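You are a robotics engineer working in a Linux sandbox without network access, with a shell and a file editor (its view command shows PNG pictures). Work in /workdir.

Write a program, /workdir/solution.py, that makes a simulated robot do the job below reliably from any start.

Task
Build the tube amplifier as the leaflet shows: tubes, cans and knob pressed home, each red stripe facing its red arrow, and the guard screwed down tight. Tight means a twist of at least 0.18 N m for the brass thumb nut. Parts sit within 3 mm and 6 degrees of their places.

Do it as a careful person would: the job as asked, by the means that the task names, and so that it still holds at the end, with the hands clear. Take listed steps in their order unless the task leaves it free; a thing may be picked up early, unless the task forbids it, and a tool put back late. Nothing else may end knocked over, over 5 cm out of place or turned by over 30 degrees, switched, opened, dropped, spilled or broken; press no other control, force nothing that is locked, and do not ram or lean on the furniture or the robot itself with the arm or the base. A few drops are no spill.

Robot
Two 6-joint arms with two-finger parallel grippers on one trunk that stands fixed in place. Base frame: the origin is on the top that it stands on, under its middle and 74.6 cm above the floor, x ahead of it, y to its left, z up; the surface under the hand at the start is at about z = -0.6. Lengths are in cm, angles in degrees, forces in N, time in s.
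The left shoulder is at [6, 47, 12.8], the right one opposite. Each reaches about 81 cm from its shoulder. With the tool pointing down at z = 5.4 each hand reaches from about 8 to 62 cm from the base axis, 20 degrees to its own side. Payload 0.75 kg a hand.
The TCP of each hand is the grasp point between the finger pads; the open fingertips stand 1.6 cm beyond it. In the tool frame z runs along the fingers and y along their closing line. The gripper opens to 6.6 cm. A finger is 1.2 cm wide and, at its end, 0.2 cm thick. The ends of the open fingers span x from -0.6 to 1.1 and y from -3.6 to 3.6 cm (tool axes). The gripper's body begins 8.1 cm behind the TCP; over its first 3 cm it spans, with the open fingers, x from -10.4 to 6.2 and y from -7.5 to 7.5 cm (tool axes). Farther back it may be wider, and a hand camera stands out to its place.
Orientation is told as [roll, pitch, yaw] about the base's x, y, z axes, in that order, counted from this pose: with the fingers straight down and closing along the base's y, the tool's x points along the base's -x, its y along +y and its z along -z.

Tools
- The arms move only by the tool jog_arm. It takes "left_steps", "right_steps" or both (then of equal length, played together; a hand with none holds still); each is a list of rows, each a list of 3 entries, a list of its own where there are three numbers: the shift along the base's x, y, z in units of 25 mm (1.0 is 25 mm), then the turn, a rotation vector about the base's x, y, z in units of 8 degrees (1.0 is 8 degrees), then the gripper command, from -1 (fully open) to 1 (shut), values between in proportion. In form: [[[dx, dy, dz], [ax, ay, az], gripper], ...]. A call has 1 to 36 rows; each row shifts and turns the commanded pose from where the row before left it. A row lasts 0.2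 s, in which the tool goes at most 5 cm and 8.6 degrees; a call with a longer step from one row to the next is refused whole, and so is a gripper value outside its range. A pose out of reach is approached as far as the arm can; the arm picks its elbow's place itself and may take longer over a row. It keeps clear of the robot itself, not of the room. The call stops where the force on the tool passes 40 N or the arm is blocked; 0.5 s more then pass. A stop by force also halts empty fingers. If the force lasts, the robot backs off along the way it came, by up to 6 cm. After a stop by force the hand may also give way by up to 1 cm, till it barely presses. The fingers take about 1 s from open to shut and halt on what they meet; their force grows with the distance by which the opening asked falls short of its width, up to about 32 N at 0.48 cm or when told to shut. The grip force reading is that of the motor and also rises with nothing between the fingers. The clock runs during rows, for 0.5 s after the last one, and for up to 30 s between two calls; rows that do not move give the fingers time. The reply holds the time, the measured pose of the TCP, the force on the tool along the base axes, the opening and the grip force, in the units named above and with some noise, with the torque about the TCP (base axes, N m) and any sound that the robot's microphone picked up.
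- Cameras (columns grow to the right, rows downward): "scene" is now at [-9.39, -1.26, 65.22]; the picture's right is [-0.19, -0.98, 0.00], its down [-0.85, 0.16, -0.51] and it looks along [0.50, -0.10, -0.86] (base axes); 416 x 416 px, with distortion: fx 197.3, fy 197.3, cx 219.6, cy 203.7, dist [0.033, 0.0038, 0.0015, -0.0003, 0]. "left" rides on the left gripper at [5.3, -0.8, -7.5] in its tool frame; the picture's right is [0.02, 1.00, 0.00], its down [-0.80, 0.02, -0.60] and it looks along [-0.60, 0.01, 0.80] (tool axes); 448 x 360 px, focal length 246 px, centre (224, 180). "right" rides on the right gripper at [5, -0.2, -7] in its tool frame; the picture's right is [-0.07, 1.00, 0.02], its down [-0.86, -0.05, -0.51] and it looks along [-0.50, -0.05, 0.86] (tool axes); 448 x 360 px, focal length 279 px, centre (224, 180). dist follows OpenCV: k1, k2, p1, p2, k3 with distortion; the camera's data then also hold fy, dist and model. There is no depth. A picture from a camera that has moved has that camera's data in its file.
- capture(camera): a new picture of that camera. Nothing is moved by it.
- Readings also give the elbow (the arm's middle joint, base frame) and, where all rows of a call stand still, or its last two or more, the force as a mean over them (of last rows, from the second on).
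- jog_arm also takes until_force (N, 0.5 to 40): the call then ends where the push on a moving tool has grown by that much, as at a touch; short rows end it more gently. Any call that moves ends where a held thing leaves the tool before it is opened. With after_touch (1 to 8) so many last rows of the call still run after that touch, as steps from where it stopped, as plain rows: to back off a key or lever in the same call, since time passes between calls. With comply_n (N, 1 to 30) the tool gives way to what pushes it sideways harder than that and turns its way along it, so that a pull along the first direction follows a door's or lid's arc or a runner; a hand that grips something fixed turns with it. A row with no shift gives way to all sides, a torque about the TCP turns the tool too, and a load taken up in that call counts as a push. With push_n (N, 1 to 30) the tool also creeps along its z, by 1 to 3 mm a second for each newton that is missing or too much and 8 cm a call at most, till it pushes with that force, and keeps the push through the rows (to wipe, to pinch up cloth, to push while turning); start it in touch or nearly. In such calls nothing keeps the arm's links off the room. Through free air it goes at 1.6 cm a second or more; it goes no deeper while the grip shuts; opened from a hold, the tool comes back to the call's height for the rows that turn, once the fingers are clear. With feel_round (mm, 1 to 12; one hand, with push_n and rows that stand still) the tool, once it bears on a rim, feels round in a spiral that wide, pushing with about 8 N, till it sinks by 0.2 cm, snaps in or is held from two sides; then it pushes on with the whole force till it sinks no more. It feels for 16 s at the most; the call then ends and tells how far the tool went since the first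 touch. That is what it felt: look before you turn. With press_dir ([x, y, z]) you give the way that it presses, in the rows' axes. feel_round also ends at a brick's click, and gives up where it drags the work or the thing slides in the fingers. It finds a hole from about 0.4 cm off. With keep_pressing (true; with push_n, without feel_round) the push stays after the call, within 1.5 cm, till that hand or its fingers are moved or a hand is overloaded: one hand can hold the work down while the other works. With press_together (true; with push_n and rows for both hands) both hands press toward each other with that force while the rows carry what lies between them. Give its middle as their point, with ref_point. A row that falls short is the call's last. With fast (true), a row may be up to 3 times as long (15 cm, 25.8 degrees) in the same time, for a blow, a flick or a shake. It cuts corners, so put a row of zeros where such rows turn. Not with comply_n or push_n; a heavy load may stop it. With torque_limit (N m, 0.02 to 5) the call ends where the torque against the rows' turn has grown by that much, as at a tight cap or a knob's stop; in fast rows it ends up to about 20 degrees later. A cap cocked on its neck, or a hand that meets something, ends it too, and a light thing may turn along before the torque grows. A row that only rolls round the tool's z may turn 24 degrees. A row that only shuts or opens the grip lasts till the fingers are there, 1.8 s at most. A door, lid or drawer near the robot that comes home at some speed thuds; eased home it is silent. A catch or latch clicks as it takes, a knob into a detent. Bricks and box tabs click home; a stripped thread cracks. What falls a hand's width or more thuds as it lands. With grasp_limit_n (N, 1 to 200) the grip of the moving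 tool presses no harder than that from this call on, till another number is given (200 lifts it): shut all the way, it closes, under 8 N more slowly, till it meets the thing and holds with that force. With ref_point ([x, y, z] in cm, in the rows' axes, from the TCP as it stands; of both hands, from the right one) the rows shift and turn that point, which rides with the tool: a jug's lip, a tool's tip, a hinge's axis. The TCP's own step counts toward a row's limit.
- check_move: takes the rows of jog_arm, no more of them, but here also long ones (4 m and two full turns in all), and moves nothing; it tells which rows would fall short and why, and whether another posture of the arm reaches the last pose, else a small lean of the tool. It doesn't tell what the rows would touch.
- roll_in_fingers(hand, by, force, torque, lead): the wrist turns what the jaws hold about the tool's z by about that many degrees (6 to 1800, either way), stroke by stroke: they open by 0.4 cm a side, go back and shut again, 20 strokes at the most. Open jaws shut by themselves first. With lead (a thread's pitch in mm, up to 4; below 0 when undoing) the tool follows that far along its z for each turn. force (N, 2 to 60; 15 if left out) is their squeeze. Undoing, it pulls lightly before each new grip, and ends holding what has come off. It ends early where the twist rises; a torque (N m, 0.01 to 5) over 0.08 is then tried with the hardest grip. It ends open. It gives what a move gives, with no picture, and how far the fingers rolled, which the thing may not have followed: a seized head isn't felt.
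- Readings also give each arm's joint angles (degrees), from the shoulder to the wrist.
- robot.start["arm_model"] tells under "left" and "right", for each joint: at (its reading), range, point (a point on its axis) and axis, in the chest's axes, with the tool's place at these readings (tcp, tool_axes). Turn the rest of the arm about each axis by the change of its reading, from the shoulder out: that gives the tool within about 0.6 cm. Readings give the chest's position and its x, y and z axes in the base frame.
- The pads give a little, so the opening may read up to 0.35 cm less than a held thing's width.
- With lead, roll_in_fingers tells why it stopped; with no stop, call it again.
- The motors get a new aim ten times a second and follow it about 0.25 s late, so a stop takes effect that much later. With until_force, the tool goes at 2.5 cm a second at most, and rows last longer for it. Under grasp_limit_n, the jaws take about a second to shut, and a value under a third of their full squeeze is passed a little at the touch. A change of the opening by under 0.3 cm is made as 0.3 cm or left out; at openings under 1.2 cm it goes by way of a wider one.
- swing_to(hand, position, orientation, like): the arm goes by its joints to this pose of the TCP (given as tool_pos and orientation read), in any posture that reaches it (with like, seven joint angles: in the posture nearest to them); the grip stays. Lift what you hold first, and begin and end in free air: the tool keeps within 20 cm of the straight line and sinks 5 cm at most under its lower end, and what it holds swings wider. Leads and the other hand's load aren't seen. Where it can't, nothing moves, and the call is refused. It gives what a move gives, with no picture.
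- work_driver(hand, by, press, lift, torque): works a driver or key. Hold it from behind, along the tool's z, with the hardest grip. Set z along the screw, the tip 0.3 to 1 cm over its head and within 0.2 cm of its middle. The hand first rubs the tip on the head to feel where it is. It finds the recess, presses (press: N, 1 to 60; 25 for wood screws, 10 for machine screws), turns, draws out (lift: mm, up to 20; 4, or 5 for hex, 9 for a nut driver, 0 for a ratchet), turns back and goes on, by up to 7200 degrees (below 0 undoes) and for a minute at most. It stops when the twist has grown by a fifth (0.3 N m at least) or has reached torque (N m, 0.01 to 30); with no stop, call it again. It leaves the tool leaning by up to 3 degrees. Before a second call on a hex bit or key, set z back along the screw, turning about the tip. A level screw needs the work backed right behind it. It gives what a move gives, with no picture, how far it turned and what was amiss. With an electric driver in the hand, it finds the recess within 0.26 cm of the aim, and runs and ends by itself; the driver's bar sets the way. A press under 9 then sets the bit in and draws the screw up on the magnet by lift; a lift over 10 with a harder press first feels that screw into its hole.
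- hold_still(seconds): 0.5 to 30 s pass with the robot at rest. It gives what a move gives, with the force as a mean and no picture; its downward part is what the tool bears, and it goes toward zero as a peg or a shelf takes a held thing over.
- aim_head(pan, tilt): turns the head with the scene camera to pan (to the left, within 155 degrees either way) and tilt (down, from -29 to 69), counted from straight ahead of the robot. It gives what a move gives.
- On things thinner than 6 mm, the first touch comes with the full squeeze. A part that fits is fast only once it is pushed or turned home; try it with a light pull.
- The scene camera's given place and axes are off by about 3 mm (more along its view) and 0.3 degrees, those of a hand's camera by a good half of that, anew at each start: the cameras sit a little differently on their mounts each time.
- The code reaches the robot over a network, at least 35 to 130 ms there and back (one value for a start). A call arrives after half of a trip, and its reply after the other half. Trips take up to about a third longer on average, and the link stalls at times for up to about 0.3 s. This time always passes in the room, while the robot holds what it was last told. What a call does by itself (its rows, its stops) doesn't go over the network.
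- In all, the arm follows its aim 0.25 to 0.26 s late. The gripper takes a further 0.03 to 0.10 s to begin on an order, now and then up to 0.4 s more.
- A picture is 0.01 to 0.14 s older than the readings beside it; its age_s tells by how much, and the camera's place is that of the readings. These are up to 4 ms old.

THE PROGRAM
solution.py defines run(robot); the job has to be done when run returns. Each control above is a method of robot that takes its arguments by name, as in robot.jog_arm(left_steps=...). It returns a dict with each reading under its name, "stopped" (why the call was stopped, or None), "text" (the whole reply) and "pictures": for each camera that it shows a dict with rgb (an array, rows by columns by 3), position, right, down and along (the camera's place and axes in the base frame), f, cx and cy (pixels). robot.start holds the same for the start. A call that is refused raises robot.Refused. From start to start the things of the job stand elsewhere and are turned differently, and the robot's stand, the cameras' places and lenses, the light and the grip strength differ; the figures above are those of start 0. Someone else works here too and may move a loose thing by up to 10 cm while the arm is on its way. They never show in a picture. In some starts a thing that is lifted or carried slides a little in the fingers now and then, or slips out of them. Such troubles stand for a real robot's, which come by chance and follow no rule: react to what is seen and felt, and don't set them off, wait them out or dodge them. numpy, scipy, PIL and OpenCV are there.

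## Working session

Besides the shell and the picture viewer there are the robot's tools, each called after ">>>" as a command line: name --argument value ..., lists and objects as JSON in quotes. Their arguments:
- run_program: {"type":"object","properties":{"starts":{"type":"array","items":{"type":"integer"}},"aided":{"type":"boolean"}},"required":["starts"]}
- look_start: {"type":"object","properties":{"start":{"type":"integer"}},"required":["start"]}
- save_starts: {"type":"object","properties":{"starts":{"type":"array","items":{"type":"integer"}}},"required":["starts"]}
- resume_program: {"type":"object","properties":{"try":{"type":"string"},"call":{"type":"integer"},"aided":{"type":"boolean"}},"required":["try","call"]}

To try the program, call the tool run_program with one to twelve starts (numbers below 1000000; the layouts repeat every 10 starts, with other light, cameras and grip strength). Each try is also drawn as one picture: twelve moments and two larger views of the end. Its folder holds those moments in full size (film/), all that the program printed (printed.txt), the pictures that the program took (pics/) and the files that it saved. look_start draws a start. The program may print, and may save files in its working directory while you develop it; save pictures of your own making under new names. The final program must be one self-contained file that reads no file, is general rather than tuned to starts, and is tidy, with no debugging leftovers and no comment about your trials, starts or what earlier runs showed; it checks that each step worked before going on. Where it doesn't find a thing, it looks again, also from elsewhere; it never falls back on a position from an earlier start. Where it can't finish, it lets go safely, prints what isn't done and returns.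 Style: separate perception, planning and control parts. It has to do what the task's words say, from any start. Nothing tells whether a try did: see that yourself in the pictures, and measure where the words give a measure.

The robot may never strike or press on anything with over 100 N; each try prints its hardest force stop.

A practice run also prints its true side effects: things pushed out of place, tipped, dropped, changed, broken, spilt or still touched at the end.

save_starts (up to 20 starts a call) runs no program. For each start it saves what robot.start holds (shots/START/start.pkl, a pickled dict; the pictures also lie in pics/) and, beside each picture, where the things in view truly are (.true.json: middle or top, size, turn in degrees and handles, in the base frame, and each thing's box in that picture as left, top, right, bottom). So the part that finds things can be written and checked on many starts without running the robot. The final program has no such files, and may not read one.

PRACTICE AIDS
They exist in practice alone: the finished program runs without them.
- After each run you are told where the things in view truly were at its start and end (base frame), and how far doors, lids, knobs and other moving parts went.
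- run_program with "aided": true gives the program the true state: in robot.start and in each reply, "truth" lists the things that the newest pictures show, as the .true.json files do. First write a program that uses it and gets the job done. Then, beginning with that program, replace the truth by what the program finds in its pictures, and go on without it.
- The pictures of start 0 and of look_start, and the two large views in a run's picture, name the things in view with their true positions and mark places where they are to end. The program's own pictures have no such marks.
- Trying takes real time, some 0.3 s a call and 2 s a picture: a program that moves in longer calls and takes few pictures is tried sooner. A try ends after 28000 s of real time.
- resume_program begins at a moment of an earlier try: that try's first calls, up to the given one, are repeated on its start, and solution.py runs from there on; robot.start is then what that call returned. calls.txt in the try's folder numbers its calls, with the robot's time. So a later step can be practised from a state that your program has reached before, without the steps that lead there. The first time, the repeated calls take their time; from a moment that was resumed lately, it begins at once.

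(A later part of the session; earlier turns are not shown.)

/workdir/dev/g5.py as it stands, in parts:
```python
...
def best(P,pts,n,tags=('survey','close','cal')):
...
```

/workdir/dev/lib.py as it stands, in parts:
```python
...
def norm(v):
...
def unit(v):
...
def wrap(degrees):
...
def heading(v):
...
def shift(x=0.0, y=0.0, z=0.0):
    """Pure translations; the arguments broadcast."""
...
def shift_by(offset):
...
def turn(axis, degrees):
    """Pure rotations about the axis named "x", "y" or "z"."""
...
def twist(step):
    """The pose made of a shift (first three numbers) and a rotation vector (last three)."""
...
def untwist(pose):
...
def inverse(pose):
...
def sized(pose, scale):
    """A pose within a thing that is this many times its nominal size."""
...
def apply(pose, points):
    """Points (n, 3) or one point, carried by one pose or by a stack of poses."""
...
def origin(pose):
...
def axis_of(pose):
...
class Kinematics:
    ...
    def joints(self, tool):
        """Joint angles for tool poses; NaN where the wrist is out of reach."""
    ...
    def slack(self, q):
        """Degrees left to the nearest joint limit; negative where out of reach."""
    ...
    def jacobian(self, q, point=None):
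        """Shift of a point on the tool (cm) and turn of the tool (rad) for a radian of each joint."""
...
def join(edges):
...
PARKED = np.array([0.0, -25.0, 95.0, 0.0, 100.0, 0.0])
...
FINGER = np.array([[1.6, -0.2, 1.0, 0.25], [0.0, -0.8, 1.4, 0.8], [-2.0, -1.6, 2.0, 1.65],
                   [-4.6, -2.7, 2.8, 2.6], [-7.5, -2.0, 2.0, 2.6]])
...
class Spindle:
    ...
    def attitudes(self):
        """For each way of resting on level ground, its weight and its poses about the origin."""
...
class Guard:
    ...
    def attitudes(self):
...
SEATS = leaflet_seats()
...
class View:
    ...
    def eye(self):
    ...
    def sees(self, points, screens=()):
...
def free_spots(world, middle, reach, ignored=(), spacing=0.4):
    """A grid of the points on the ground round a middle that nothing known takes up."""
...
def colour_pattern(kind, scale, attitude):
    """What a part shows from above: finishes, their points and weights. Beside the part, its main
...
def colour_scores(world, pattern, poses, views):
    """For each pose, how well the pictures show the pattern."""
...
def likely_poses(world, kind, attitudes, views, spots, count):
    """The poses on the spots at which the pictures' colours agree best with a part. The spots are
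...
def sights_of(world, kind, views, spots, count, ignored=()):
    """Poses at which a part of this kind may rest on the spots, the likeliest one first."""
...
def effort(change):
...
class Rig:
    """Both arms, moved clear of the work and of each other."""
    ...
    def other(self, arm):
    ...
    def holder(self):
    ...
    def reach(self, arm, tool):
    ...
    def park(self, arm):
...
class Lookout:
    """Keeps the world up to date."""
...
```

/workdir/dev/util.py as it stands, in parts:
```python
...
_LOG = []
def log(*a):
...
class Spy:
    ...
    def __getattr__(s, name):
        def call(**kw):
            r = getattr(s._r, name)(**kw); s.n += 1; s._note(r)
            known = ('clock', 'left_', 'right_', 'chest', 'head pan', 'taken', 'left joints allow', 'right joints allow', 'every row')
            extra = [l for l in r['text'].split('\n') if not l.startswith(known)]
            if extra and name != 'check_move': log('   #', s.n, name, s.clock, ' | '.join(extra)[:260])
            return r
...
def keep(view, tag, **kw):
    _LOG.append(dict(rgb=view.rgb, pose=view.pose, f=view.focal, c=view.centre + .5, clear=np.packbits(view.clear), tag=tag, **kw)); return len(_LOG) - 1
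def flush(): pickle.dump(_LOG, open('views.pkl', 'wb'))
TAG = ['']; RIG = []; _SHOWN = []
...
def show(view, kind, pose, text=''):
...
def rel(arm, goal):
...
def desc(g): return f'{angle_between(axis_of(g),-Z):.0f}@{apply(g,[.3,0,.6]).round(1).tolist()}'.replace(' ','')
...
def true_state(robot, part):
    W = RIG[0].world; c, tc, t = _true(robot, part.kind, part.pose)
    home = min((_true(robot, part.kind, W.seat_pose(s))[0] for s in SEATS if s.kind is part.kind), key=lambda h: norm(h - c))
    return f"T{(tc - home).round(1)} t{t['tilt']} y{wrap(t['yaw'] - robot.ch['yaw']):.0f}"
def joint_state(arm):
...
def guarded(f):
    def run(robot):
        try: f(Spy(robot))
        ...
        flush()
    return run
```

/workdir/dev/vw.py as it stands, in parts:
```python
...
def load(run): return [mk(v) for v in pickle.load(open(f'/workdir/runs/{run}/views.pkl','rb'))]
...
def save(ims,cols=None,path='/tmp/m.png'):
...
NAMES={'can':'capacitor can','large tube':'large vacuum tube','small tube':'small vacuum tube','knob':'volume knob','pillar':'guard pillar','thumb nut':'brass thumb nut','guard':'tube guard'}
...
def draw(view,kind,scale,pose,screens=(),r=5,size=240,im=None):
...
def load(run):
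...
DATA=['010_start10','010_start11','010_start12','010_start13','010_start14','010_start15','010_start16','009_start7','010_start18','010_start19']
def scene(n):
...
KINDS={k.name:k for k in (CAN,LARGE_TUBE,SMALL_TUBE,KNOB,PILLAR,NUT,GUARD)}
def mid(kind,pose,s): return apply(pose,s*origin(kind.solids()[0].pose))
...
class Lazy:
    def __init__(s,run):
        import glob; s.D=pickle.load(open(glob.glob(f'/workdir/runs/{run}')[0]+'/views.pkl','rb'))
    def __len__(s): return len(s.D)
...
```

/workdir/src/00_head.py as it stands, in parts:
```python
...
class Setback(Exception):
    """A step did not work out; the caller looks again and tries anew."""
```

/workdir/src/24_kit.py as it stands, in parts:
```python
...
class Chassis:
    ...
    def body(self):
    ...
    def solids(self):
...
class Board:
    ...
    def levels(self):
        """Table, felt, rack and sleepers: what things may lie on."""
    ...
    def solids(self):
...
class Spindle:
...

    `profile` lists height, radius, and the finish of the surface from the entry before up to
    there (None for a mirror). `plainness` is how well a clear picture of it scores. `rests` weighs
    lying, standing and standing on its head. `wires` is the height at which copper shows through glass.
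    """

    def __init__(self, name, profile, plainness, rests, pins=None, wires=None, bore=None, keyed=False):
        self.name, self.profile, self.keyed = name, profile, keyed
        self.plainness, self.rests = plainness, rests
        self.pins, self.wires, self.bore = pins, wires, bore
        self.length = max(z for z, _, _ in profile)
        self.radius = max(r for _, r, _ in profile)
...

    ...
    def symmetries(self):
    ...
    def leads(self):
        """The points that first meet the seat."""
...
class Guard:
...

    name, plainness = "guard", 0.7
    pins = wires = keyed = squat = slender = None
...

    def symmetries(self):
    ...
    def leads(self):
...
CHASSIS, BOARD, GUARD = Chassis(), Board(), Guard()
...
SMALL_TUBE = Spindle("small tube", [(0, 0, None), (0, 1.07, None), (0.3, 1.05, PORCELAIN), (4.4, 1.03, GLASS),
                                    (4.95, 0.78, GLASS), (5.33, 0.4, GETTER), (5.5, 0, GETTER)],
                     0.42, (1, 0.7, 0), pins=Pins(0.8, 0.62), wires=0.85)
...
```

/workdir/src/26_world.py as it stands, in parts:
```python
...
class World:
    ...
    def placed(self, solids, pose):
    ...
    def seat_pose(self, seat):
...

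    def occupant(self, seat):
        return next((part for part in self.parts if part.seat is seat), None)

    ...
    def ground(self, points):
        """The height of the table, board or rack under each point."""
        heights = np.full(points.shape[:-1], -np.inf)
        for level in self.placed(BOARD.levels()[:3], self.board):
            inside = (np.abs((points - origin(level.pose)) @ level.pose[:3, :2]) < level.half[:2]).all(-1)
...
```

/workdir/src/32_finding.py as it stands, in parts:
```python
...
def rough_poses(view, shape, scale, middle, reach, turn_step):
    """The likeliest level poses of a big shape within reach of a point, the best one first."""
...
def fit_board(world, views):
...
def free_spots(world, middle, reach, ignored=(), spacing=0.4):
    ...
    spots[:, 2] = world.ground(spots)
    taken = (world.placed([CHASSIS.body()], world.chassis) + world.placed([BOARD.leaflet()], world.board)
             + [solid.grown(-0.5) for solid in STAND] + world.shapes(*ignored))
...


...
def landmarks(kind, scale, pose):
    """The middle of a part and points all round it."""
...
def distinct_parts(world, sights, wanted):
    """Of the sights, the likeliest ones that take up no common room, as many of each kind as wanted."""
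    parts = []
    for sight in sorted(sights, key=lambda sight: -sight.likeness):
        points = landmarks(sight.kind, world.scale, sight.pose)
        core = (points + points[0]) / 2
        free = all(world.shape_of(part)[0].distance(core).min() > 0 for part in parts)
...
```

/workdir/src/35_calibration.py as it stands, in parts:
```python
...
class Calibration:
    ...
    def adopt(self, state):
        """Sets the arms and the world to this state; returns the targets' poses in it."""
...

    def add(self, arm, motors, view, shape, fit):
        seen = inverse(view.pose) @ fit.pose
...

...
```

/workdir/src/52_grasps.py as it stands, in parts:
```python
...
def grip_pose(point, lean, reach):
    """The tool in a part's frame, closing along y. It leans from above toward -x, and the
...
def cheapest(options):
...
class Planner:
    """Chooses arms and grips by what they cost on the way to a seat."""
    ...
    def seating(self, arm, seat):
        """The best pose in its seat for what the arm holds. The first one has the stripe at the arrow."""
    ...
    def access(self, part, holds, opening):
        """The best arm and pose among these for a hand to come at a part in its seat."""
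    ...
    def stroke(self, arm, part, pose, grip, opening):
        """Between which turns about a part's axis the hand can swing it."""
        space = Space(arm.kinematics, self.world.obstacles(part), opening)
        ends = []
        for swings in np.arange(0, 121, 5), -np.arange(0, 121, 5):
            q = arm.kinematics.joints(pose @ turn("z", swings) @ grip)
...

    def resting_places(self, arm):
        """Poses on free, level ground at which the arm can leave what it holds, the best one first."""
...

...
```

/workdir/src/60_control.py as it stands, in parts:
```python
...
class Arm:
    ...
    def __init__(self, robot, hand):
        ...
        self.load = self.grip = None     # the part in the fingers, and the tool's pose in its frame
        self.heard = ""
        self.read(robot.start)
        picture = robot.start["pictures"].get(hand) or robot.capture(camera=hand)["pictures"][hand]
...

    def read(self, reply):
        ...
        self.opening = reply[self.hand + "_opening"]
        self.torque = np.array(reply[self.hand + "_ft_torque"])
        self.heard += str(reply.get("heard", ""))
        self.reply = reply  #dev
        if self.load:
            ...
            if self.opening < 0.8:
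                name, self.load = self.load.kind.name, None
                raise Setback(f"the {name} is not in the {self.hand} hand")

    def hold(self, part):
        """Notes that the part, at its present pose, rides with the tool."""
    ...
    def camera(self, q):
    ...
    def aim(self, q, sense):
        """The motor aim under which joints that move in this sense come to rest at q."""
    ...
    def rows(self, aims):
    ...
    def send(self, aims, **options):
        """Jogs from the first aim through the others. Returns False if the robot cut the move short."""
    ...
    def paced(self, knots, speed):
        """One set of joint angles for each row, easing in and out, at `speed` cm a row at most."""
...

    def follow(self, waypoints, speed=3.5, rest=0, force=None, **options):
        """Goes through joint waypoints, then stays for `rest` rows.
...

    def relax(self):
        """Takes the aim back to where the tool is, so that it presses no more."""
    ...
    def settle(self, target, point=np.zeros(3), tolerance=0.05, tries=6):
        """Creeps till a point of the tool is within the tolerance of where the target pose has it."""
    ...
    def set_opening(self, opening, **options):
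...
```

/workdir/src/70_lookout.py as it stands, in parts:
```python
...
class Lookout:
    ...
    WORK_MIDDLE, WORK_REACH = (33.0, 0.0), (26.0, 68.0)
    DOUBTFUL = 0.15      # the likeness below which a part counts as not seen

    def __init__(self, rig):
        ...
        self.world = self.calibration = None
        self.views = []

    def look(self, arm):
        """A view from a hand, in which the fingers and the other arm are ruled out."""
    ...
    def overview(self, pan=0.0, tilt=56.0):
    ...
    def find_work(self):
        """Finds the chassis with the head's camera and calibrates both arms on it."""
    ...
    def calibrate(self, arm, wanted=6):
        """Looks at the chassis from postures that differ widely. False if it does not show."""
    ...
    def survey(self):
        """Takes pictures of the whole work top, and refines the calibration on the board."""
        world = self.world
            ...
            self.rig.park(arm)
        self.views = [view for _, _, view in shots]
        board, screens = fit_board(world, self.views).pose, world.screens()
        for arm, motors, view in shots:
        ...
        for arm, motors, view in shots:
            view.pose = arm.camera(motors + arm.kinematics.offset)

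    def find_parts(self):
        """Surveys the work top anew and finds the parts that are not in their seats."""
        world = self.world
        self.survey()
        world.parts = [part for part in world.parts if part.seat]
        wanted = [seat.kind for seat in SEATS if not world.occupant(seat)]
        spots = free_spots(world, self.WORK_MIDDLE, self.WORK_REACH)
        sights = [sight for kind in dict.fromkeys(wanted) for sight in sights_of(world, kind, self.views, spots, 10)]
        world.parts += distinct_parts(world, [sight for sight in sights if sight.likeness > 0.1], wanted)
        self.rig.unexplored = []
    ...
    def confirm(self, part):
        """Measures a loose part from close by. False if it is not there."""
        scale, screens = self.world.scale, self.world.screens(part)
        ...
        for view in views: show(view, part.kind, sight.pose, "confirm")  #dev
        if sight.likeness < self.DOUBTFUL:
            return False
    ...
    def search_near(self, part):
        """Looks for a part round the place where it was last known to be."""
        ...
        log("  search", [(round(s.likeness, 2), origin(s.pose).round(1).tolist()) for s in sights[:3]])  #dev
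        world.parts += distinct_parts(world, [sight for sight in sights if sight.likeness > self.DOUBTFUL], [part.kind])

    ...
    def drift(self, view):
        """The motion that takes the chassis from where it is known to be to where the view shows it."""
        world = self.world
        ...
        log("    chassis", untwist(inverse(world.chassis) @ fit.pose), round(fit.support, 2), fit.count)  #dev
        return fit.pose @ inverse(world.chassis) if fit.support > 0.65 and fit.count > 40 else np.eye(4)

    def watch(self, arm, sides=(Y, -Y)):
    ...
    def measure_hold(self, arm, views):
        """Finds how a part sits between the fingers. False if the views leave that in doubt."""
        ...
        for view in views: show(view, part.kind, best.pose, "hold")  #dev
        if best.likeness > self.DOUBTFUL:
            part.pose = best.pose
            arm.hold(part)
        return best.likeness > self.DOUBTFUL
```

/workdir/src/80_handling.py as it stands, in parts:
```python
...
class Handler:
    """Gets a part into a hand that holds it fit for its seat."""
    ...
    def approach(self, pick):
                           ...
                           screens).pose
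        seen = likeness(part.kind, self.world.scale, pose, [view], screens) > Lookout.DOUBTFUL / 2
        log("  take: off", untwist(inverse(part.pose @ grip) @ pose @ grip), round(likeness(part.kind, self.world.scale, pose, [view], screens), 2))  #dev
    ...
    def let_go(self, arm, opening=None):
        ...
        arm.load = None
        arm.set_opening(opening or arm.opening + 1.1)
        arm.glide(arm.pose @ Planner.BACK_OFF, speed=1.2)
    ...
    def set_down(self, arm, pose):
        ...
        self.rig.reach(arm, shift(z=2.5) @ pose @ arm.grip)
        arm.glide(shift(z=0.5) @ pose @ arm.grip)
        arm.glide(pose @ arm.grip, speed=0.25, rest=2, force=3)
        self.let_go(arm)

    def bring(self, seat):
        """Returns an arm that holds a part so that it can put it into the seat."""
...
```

```bash
cd /workdir/dev && cat > h14.py <<'EOF'
import lib
lib.log=lambda *a:None; lib.show=lambda *a:None
from vw import *
import sys
n,name,x,y=int(sys.argv[1]),sys.argv[2],float(sys.argv[3]),float(sys.argv[4]); kind=KINDS[name]
V,W,T,off=scene(n); W.board=shift(z=.16)@W.board; off[2]+=.16; S=[v for v in V if v.info['tag']=='survey']
t=min([t for t in T if t['name']==NAMES[name]],key=lambda t:norm(np.array(t['centre'][:2])-[x,y])); print(t['centre'],t['tilt'],t['yaw']); c=t['centre']+off
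spots=free_spots(W,c,(5,5)); ims=[]
ss=sights_of(W,kind,S,spots,4)
for s in ss[:4]: print(round(s.likeness,2),mid(kind,s.pose,W.scale)-c,axis_of(s.pose))
for ch,att in kind.attitudes()[:1]:
    pat=colour_pattern(kind,W.scale,sized(att,W.scale)[0])
    print('local',[colour_scores(W,pat,g[None],S)[0].round(2) for g in likely_poses(W,kind,att,S,spots,3)])
    print('all',[(colour_scores(W,pat,g[None],S)[0].round(2).item(),origin(g)[:2].round().tolist()) for g in likely_poses(W,kind,att,S,free_spots(W,Lookout.WORK_MIDDLE,Lookout.WORK_REACH),10)])
for v in S:
    if v.sees(c[None]).any(): ims.append(draw(v,kind,W.scale,ss[0].pose,r=7,size=250))
save(ims[:6],6)
EOF
python3 h14.py 1 'large tube' 41 45
```

```text
[40.3, 43.5, 2.1] 92 -29.0
0.54 [ 0.21  0.21 -0.09] [ 0.54  0.84 -0.05]
0.19 [0.18 0.06 0.02] [ 0.51  0.85 -0.13]
0.0 [-0.78 -1.09 -0.19] [0.6  0.8  0.09]
0.0 [-1.15  1.48  0.22] [0.97 0.23 0.05]
local [np.float64(0.42), np.float64(0.3), np.float64(0.28)]
all [(0.55, [38.0, 25.0]), (0.42, [38.0, 40.0]), (0.35, [48.0, 23.0]), (0.34, [29.0, 24.0]), (0.34, [15.0, -44.0]), (0.3, [23.0, -32.0]), (0.3, [10.0, 57.0]), (0.3, [43.0, 48.0]), (0.29, [16.0, 46.0]), (0.27, [27.0, 24.0])]
```

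View /tmp/m.png

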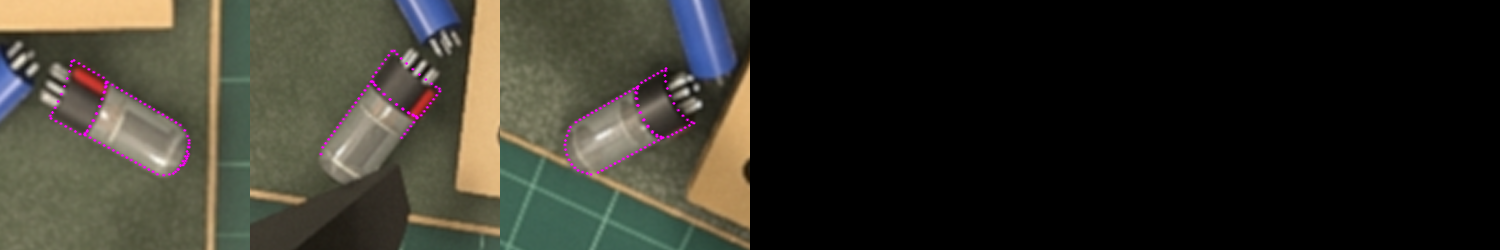

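```bash
cd /workdir && python3 - <<'EOF'
import sys; sys.path.insert(0,'/workdir/dev'); from ed import *
sub('src/00_head.py','''    """A step did not work out; the caller looks again and tries anew."""
''','''    """A step did not work out. `part` is one that may no longer be where it was thought to be."""

    def __init__(self, reason, part=None):
        super().__init__(reason)
        self.part = part
''')
sub('src/24_kit.py',
'''        self.plainness, self.rests = plainness, rests
''','''        self.plainness, self.doubt, self.rests = plainness, 0.13 if wires else 0.3, rests
''',
'''    there (None for a mirror). `plainness` is how well a clear picture of it scores. `rests` weighs
    lying, standing and standing on its head. `wires` is the height at which copper shows through glass.''',
'''    there (None for a mirror). `plainness` is how well a clear picture of it scores, and `doubt` the
    share of that which other things reach too. `rests` weighs lying, standing and standing on its
    head. `wires` is the height at which copper shows through glass.''',
'name, plainness = "guard", 0.7','name, plainness, doubt = "guard", 0.7, 0.4')
sub('src/26_world.py',
'''        """The height of the table, board or rack under each point."""
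        heights = np.full(points.shape[:-1], -np.inf)
        for level in self.placed(BOARD.levels()[:3], self.board):''',
'''        """The height of the table, board, rack or chassis under each point."""
        heights = np.full(points.shape[:-1], -np.inf)
        for level in self.placed(BOARD.levels()[:3], self.board) + self.placed([CHASSIS.body()], self.chassis):''')
sub('src/32_finding.py',
'''    taken = (world.placed([CHASSIS.body()], world.chassis) + world''','''    taken = (world.placed(CHASSIS.solids(), world.chassis) + world''',
'''    """Of the sights, the likeliest ones that take up no common room, as many of each kind as wanted."""
    parts = []
    for sight in sorted(sights, key=lambda sight: -sight.likeness):''',
'''    """Of the sights, the likeliest ones that take up no common room, as many of each kind as wanted.
    Small tubes come last, since their outline also fits within a large one."""
    parts = []
    sights = [sight for sight in sights if sight.likeness > sight.kind.doubt]
    for sight in sorted(sights, key=lambda sight: (sight.kind is SMALL_TUBE, -sight.likeness)):''')
sub('src/35_calibration.py','''    def add(self, arm''','''    def add_place(self, chassis):
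        """Notes that the chassis has been moved to about this pose."""
        self.guesses.append(chassis)
        self.state = np.r_[self.state, 0, 0, 0]
        self.adopt(self.state)

    def add(self, arm''')
sub('src/60_control.py',
'''                name, self.load = self.load.kind.name, None
                raise Setback(f"the {name} is not in the {self.hand} hand")''',
'''                part, self.load = self.load, None
                raise Setback(f"the {part.kind.name} has slipped from the {self.hand} hand", part)''',
'''        self.heard = ""
''','''        self.snapped = False             # something was heard to snap in during the last sinking
''',
'''        self.torque = np.array(reply[self.hand + "_ft_torque"])
        self.heard += str(reply.get("heard", ""))
''','''        self.torque = np.array(reply[self.hand + "_ft_torque"])
        self.snapped |= "snap" in str(reply.get("heard"))
''')
cut('src/60_control.py','    def follow(self','    def relax(self','''    def follow(self, waypoints, speed=3.5, rest=0, strain=None, **options):
        """Goes through joint waypoints, then stays for `rest` rows.

        A move with a strain is one in touch with something: the motors' aim ends so far beyond the
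        last waypoint, and the next move starts from that aim.
        """
        start, former = (self.q, np.zeros(6)) if self.strain is None else (self.course, self.strain)
        path = np.array([start, *self.paced(np.array([start, *waypoints]), speed)])
        senses = [self.sense]
        for change in np.diff(path, axis=0):
            senses.append(np.where(np.abs(change) > 0.004, np.sign(change), senses[-1]))
        strains = np.linspace(former, np.zeros(6) if strain is None else strain, len(path))
        aims = list(self.aim(path, np.array(senses)) + strains)
        self.sense, self.course, self.strain, self.at_rest = senses[-1], path[-1], strain, rest >= 3
        return self.send(aims + aims[-1:] * rest, **options)

    def glide(self, target, speed=1.0, rest=0):
        """Goes straight to a tool pose."""
        self.relax()
        step = untwist(inverse(self.pose) @ target)
        count = int(np.ceil(max(norm(step[:3]), norm(step[3:]) / 3) + 1e-6))
        path = self.kinematics.joints(self.pose @ twist(np.outer(np.arange(1, count + 1) / count, step)))
        if (self.kinematics.slack(path).min() < -3 or np.abs(np.diff([self.q, *path], axis=0)).max() > 40
                or not self.follow(path, speed, rest)):
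            raise Setback(f"the {self.hand} arm could not go straight to its goal")

    def give(self):
        """The strain under which the tool presses straight down with one newton."""
        return -self.kinematics.jacobian(self.q)[2] / 100 / self.STIFFNESS

    def sink(self, tool, force, enough=0.1):
        """Lets the tool down toward a pose step by step, till it is no more than `enough` above it,
        something snaps in, or it bears down with the force. Returns how far above the pose it ends."""
        give = self.give()
        softness = -np.radians(give) @ self.kinematics.jacobian(self.q)[2]
        height = level = aimed = origin(self.pose - tool)[2]
        aside, self.snapped, free = np.zeros(3), False, True
        trace = []  #dev
        while free and height > enough and height - aimed < force * softness and not self.snapped:
            aimed -= 0.3 + min(0.3 * max(height - aimed, 0), 4 * softness)
            level = min(level, max(aimed, height - 0.3))
            q, bent = self.kinematics.joints(shift_by([level * Z, level * Z - aside]) @ tool)
            free = self.follow([q], 0.15, 2, np.nan_to_num(bent - q) + give * (level - aimed) / softness)
            miss = origin(self.pose - tool)
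            height = miss[2]
            aside[:2] = np.clip(aside[:2] + 0.8 * unit(miss[:2]) * max(norm(miss[:2]) - 0.08, 0), -0.8, 0.8)
            trace.append(f"{(height - aimed) / softness:.0f}:{100 * height:.0f}/{100 * norm(miss[:2]):.0f}")  #dev
        log("    sink", *trace[-12:], "snap" * self.snapped, np.round(self.reply[self.hand + "_force"]))  #dev
        self.relax()
        return height

''')
sub('src/70_lookout.py','''    DOUBTFUL = 0.15      # the likeness below which a part counts as not seen
''','',
'''        sights = [sight for kind in dict.fromkeys(wanted) for sight in sights_of(world, kind, self.views, spots, 10)]
        world.parts += distinct_parts(world, [sight for sight in sights if sight.likeness > 0.1], wanted)''',
'''        sights = [sight for kind in dict.fromkeys(wanted) for sight in sights_of(world, kind, views, spots, 12)]
        world.parts += distinct_parts(world, sights, wanted)''',
'''        self.survey()
''','''        views = self.survey()
''',
'''        self.views = []
''','',
'''        """Takes pictures of the whole work top, and refines the calibration on the board."""''','''        """Views of the whole work top. They also refine the calibration."""''',
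'''        self.views = [view for _, _, view in shots]
        board, screens = fit_board(world, self.views).pose''','''        views = [view for _, _, view in shots]
        board, screens = fit_board(world, views).pose''',
'''            view.pose = arm.camera(motors + arm.kinematics.offset)
''','''            view.pose = arm.camera(motors + arm.kinematics.offset)
        return views
''',
'''        """Measures a loose part from close by. False if it is not there."""''','''        """Measures a part from close by. False if it is not there."""''',
'if sight.likeness < self.DOUBTFUL:','if sight.likeness < part.kind.doubt:',
'distinct_parts(world, [sight for sight in sights if sight.likeness > self.DOUBTFUL], [part.kind])','distinct_parts(world, sights, [part.kind])',
'''        if best.likeness > self.DOUBTFUL:
            part.pose = best.pose
            arm.hold(part)
        return best.likeness > self.DOUBTFUL''','''        if best.likeness < part.kind.doubt / 2 + 0.06:
            return False
        part.pose = best.pose
        arm.hold(part)
        return True''',
'''        """The motion that takes the chassis from where it is known to be to where the view shows it."""''',
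'''        """The motion that takes the chassis from where it is known to be to where the view shows it;
        None if it is not near there."""''',
'''        return fit.pose @ inverse(world.chassis) if fit.support > 0.65 and fit.count > 40 else np.eye(4)
''','''        if fit.count < 40:
            return np.eye(4)
        near = fit.support > 0.6 and norm(origin(fit.pose - world.chassis)) < 0.6
        return fit.pose @ inverse(world.chassis) if near else None

    def find_chassis_again(self, arm):
        """Measures the place of a chassis that may have been moved, with all that sits on it."""
        world, before = self.world, self.world.chassis
        for guess in rough_poses(self.overview(), CHASSIS, world.scale, origin(before), (13, 13), 10)[0], before:
            self.calibration.add_place(guess)
            if self.calibrate(arm, 4):
                break
        for part in world.parts:
            if part.seat:
                part.pose = world.chassis @ inverse(before) @ part.pose
        log("  chassis again", untwist(inverse(before) @ world.chassis))  #dev
''')
sub('src/52_grasps.py','''        """Between which turns about a part's axis the hand can swing it."""''','''        """The greatest and the least turn about a part's axis to which the hand can swing it."""''',
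'np.arange(0, 121, 5), -np.arange(0, 121, 5)','np.arange(0, 181, 5), -np.arange(0, 181, 5)',
'''    def resting_places(self''','''    def turning(self, part):
        """The arm and grip with which a part in its seat is best turned in long strokes."""
        grips = self.grips(part.kind)
        options = []
        for holds in np.swapaxes(grips.poses, 0, 1)[np.isfinite(grips.seating)]:
            pick = self.access(part, holds, grips.widths.max() + 1.0)
            if np.isfinite(pick.cost):
                first, last = self.stroke(pick.arm, part, part.pose, pick.grip, pick.opening)
                options.append(pick._replace(cost=pick.cost + 200 / max(first - last, 1)))
        return cheapest(options)

    def resting_places(self''')
sub('src/80_handling.py','> Lookout.DOUBTFUL / 2','> part.kind.doubt * 0.6',
'''        arm.glide(shift(z=0.5) @ pose @ arm.grip)
        arm.glide(pose @ arm.grip, speed=0.25, rest=2, force=3)
''','''        arm.glide(shift(z=0.8) @ pose @ arm.grip, rest=2)
        arm.sink(pose @ arm.grip, 4, enough=-0.3)
''')
EOF
cat > src/85_fitting.py <<'EOF'
# ======================================================================================
# Control: putting parts into their seats and fastening them
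# ======================================================================================

class Fitter:
    HOVER = 0.5
    PUSH = {"press": 16, "rest": 7, "screw": 5}      # how hard a part is led into its seat
    PRESS = 42                                       # how hard it is then pressed home, at most
    SNUG, TIGHT = 0.12, 0.26                         # N m

    def __init__(self, handler):
        self.handler = handler
        self.rig, self.lookout, self.planner, self.world = handler.rig, handler.lookout, handler.planner, handler.world

    def line_up(self, arm, seat):
        """Brings the held part over its seat; returns its pose in the seat as this hand sees it."""
        for last_try in (False, True):
            goal = self.planner.seating(arm, seat).pose
            if seat.fastening == "screw":
                goal = goal @ turn("z", 0.7 * self.planner.stroke(arm, arm.load, goal, arm.grip, arm.opening + 1.0)[0])
            self.rig.park(self.rig.other(arm))
            self.rig.reach(arm, shift(z=seat.entry + 1.8) @ goal @ arm.grip)
            view = self.lookout.look(arm)
            drift = self.lookout.drift(view)
            show(view, [arm.load.kind, CHASSIS], [arm.load.pose, self.world.chassis], "hover")  #dev
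            if not seat.kind.slender:
                self.lookout.measure_hold(arm, [view])
            if drift is not None:
                return shift_by(origin(drift @ goal - goal) * [1, 1, 0]) @ goal
            if last_try:
                return goal
            self.rig.park(arm)
            self.lookout.find_chassis_again(self.rig.other(arm))

    def lower(self, arm, seat, goal):
        """Lowers the held part into the mouth of its seat. False if it stays on the rim."""
        entry = self.world.scale * seat.entry
        hover, depth = shift(z=entry + self.HOVER) @ goal @ arm.grip, min(entry, 1.6)
        arm.glide(hover, speed=0.5, rest=3)
        arm.settle(hover, apply(inverse(arm.grip), self.world.scale * seat.kind.leads().mean(0)))
        log("  hover", rel(arm, goal)[:3], true_state(arm.robot, arm.load))  #dev
        sunk = depth - arm.sink(shift(z=entry - depth - origin(arm.load.pose - goal)[2]) @ arm.pose,
                                self.PUSH[seat.fastening])
        log("  sunk", round(sunk, 2), rel(arm, goal)[:3], true_state(arm.robot, arm.load))  #dev
        return arm.snapped or sunk > {"press": 0.3, "rest": 0.7, "screw": 0.0}[seat.fastening]

    def insert(self, arm, seat):
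        """Puts the held part into its seat and lets go of it."""
        part, goal = arm.load, self.line_up(arm, seat)
        for offset in ((0, 0), (0.22, 0), (-0.11, 0.19), (-0.11, -0.19)):
            if self.lower(arm, seat, shift(*offset) @ goal):
                break
            arm.glide(shift(z=1.2) @ arm.pose, speed=0.5, rest=2)
        else:
            raise Setback(f"the {seat.name} did not go in")
        part.fast = arm.snapped and seat.fastening == "press"
        if seat.entry > 3:
            arm.glide(shift(z=0.9) @ goal @ arm.grip, speed=0.7, rest=2)
            arm.sink(goal @ arm.grip, 4)
        if seat.fastening == "screw":
            last = self.planner.stroke(arm, part, goal, arm.grip, arm.opening + 1.0)[1]
            self.swing(arm, shift(z=origin(part.pose - goal)[2]) @ goal, arm.grip, last, push=4, torque_limit=self.SNUG)
            log("    start", last, rel(arm, goal)[:3], true_state(arm.robot, part))  #dev
        part.seat = seat
        self.handler.let_go(arm)
        part.pose = goal
        log("  released", true_state(arm.robot, part))  #dev

    def secure(self, part):
        """Makes sure that a part in its seat is home, by the means that the seat calls for."""
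        if not part.fast:
            {"press": self.press_home, "rest": self.check_rest, "screw": self.screw_down}[part.seat.fastening](part)
        if not part.fast:
            raise Setback(f"the {part.seat.name} is not home", part)

    def check_rest(self, part):
        part.fast = self.lookout.confirm(part) and self.world.misplacement(part, part.seat) < 0.45

    def come_at(self, pick, back):
        """Takes a hand to `back` cm in front of its place on a seated part."""
        if np.isinf(pick.cost):
            raise Setback("no hand can get at a part in its seat")
        self.rig.park(self.rig.other(pick.arm))
        pick.arm.set_opening(pick.opening)
        self.rig.reach(pick.arm, pick.part.pose @ pick.grip @ shift(z=-back))

    def press_home(self, part):
        """Presses on the part's top with the fingertips, ever harder, till it snaps in."""
        top = self.world.scale * (part.kind.length - (0.15 if part.kind.wires else 0)) * Z
        holds = np.concatenate([turn("z", np.arange(0, 360, 15)) @ grip_pose(top, lean, 0) for lean in range(-30, 31, 5)])
        pick = self.planner.access(part, holds, 0.8)
        self.come_at(pick, 2.2)
        arm, tool = pick.arm, part.pose @ pick.grip
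        log("  top", arm.hand, desc(pick.grip))  #dev
        arm.glide(shift(z=1.1) @ tool, speed=0.4, rest=3)
        arm.settle(shift(z=1.1) @ tool, FINGER[0, 0] * Z, tolerance=0.08)
        height = arm.sink(tool, self.PRESS, enough=-0.8)
        part.fast = arm.snapped
        arm.glide(arm.pose @ shift(z=-3), speed=0.6)
        log("  pressed", true_state(arm.robot, part))  #dev

    def swing(self, arm, pose, grip, angle, speed=4.5, push=None, **options):
        """Takes the hand round a part's axis to an angle. False if it was stopped on the way."""
        q = arm.kinematics.joints(pose @ turn("z", np.arange(-360, 361)) @ grip)
        present = np.nanargmin(effort(q - arm.q) + (np.abs(np.arange(-360, 361)) > 185)) - 360
        way = arm.kinematics.joints(pose @ turn("z", np.linspace(present, angle, 40)[1:]) @ grip)
        free = arm.follow(way, speed, 2, push and push * arm.give(), **options)
        self.felt = arm.torque[2]  #dev
        arm.relax()
        return free

    def screw_down(self, part):
        """Runs the nut down with a light grip, stroke by stroke, then tightens it slowly with a firm one."""
        pick = self.planner.turning(part)
        self.come_at(pick, 4.0)
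        _, _, arm, grip, opening = pick
        pose = shift(z=0.15) @ part.pose
        first, last = self.planner.stroke(arm, part, part.pose, grip, opening)
        log("  stroke", arm.hand, first, last, desc(grip))  #dev
        arm.glide(pose @ grip, speed=0.6, rest=2)
        snug = False
        for _ in range(14 * 360 // max(first - last, 30)):
            self.swing(arm, pose, grip, first)
            arm.settle(pose @ turn("z", first) @ grip, tolerance=0.1, tries=2)
            arm.set_opening(0.0, grasp_limit_n=200 if snug else 12)
            if arm.opening < 1.5:
                break
            if snug:
                part.fast = not self.swing(arm, pose, grip, max(first - 50, last), 0.7, 2, torque_limit=self.TIGHT)
            snug = not snug and not self.swing(arm, pose, grip, last, push=3, torque_limit=self.SNUG)
            log("    turn", round(heading((inverse(pose) @ arm.pose @ inverse(grip))[:3, 0])), self.felt, arm.reply[arm.hand + "_grip_force"], true_state(arm.robot, part))  #dev
            arm.set_opening(opening, grasp_limit_n=200)
            if part.fast:
                break
        self.handler.let_go(arm, opening)
EOF
cat > src/90_assembly.py <<'EOF'
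# ======================================================================================
# The job
# ======================================================================================

class Assembly:
    ATTEMPTS = 6

    def __init__(self, robot):
        self.rig = Rig(robot)
        self.lookout = Lookout(self.rig)
        self.mishaps = Setback, robot.Refused
        self.world = self.handler = self.fitter = None

    def prepare(self):
        for arm in self.rig.arms.values():
            arm.follow([PARKED])
        TAG[0] = "cal"  #dev
        self.lookout.find_work()
        TAG[0] = "survey"  #dev
        self.lookout.find_parts()
        self.world = self.rig.world
        self.handler = Handler(self.rig, self.lookout, Planner(list(self.rig.arms.values()), self.world))
        self.fitter = Fitter(self.handler)

    def fill(self, seat):
        """Gets a part home in this seat, recovering from setbacks."""
        TAG[0] = seat.name; log("==", seat.name, self.rig.robot.n, self.rig.robot.clock, len(_SHOWN))  #dev
        doubtful = None
        for attempt in range(self.ATTEMPTS):
            try:
                if doubtful:
                    self.trace(doubtful, seat)
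                    doubtful = None
                if attempt in (2, 4):
                    self.handler.empty_hands()
                if not self.world.occupant(seat):
                    self.fitter.insert(self.handler.bring(seat), seat)
                return self.fitter.secure(self.world.occupant(seat))
            except self.mishaps as mishap:
                print(f"{seat.name}: {mishap}")
                log("SETBACK", self.rig.robot.n, len(_SHOWN), mishap)  #dev
                doubtful = getattr(mishap, "part", None) or doubtful
        raise Setback(f"the {seat.name} could not be fitted")

    def trace(self, part, seat):
        """Finds out what has become of a part that was meant for the seat."""
        world = self.world
        if part not in world.parts:
            return
        if norm(origin(part.pose - world.seat_pose(seat))[:2]) < 1.5:
            part.pose = world.seat_pose(seat)
            if self.lookout.confirm(part):
                part.seat = seat if world.misplacement(part, seat) < 0.45 else None
                return
        self.lookout.search_near(part)

    def withdraw(self):
        """Sets down what is still held and takes both hands away from the work."""
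        steps = [self.handler.empty_hands] if self.handler else []
        steps += [lambda arm=arm: self.rig.park(arm) for arm in self.rig.arms.values() if self.rig.world]
        for step in steps:
            try:
                step()
            except self.mishaps as mishap:
                print(f"While withdrawing: {mishap}")

    def unfinished(self):
        done = [part.seat for part in self.world.parts if part.fast] if self.world else []
        return [seat.name for seat in SEATS if not any(seat is other for other in done)]


def run(robot):
    assembly = Assembly(robot)
    try:
        assembly.prepare()
        for seat in SEATS:
            assembly.fill(seat)
    except assembly.mishaps as mishap:
        print(f"Giving up: {mishap}")
    assembly.withdraw()
    unfinished = assembly.unfinished()
    print("Not done: " + ", ".join(unfinished) if unfinished else "The amplifier is built.")
EOF
python3 - <<'EOF'
import sys; sys.path.insert(0,'/workdir/dev'); from ed import *
sub('src/26_world.py','''    def occupant(self''','''    def misplacement(self, part, seat):
        """How far the part's farthest point is from where it belongs, however it is turned in the seat."""
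        points = landmarks(part.kind, self.scale, np.eye(4))
        ends = points if part.kind is GUARD else points[5:]
        homes = self.seat_pose(seat) @ sized(part.kind.symmetries(), self.scale)
        return norm(apply(homes, ends) - apply(part.pose, ends)).max(1).min()

    def occupant(self''')
sub('src/80_handling.py','''    def bring(self''','''    def empty_hands(self):
        arm = self.rig.holder()
        if arm:
            place = cheapest(self.planner.resting_places(arm))
            if place.pose is None:
                raise Setback(f"there is no room to set the {arm.load.kind.name} down")
            self.set_down(arm, place.pose)

    def bring(self''',
'''        arm.set_opening(opening or arm.opening + 1.1)''','''        arm.set_opening(opening or arm.opening + 1.1, grasp_limit_n=200)''')
sub('dev/util.py','''    return f"T{(tc - home).round(1)} t{t['tilt']} y{wrap(t['yaw'] - robot.ch['yaw']):.0f}"''','''    return '' if np.isnan(tc[0]) else f"T{(tc - home).round(1)} t{t['tilt']} y{wrap(t['yaw'] - robot.ch['yaw']):.0f}"''',
'''        flush()
    return run''','''        import resource; log('rss', resource.getrusage(0).ru_maxrss // 1000, 'cpu', round(time.process_time()))
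    return run''',
'''    _LOG.append(dict(rgb=view.rgb, pose=view.pose, f=view.focal, c=view.centre + .5, clear=np.packbits(view.clear), tag=tag, **kw)); return len(_LOG) - 1
def flush(): pickle.dump(_LOG, open('views.pkl', 'wb'))''','''    os.makedirs('views', exist_ok=True)
    pickle.dump(dict(rgb=view.rgb, pose=view.pose, f=view.focal, c=view.centre + .5, clear=np.packbits(view.clear), tag=tag, **kw), open(f'views/{len(_LOG):03d}.pkl', 'wb'))
    _LOG.append(dict(hand=kw['hand'])); return len(_LOG) - 1''',
"'taken', ","'taken', 'heard: snap', ")
sub('dev/vw.py','''        import glob; s.D=pickle.load(open(glob.glob(f'/workdir/runs/{run}')[0]+'/views.pkl','rb'))''','''        import glob,os; d=glob.glob(f'/workdir/runs/{run}')[0]
        s.D=pickle.load(open(d+'/views.pkl','rb')) if os.path.exists(d+'/views.pkl') else [pickle.load(open(f,'rb')) for f in sorted(glob.glob(d+'/views/*.pkl'))]''')
EOF
cat > dev/e11.py <<'EOF'
print = lambda *a: None
@guarded
def run(robot):
    A = Assembly(robot); A.ATTEMPTS = 3; A.prepare(); y = A.world.chassis[1, 3]
    for seat in SEATS[7:] if int(abs(y)) % 2 == 0 else SEATS[:7]:
        try: A.fill(seat)
        except Setback as e: log('GIVEUP', e); A.withdraw()
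    A.withdraw(); log('END', robot.n, robot.clock, A.unfinished())
EOF
./build.sh dev/util.py dev/e11.py; cd dev; python3 - <<'EOF'
from vw import *
for n in range(10):
    V=load(DATA[n]); print(n,origin(V[-1].info['chassis']).round(1),round(heading(V[-1].info['chassis'][:3,0])))
EOF
```

```text
0 [ 40.9 -12.1   5.4] 102
1 [37.2 10.7  5.5] 155
2 [40.8  6.6  5.2] -95
3 [37.5 17.   5.3] -93
4 [40.4 12.1  5. ] -85
5 [41.2 -8.3  5.3] -86
6 [44.2 18.7  5.5] -78
7 [39.3  7.8  5.2] -88
8 [42.9  5.8  5.5] 103
9 [39.3 -3.8  5.4] -92
```

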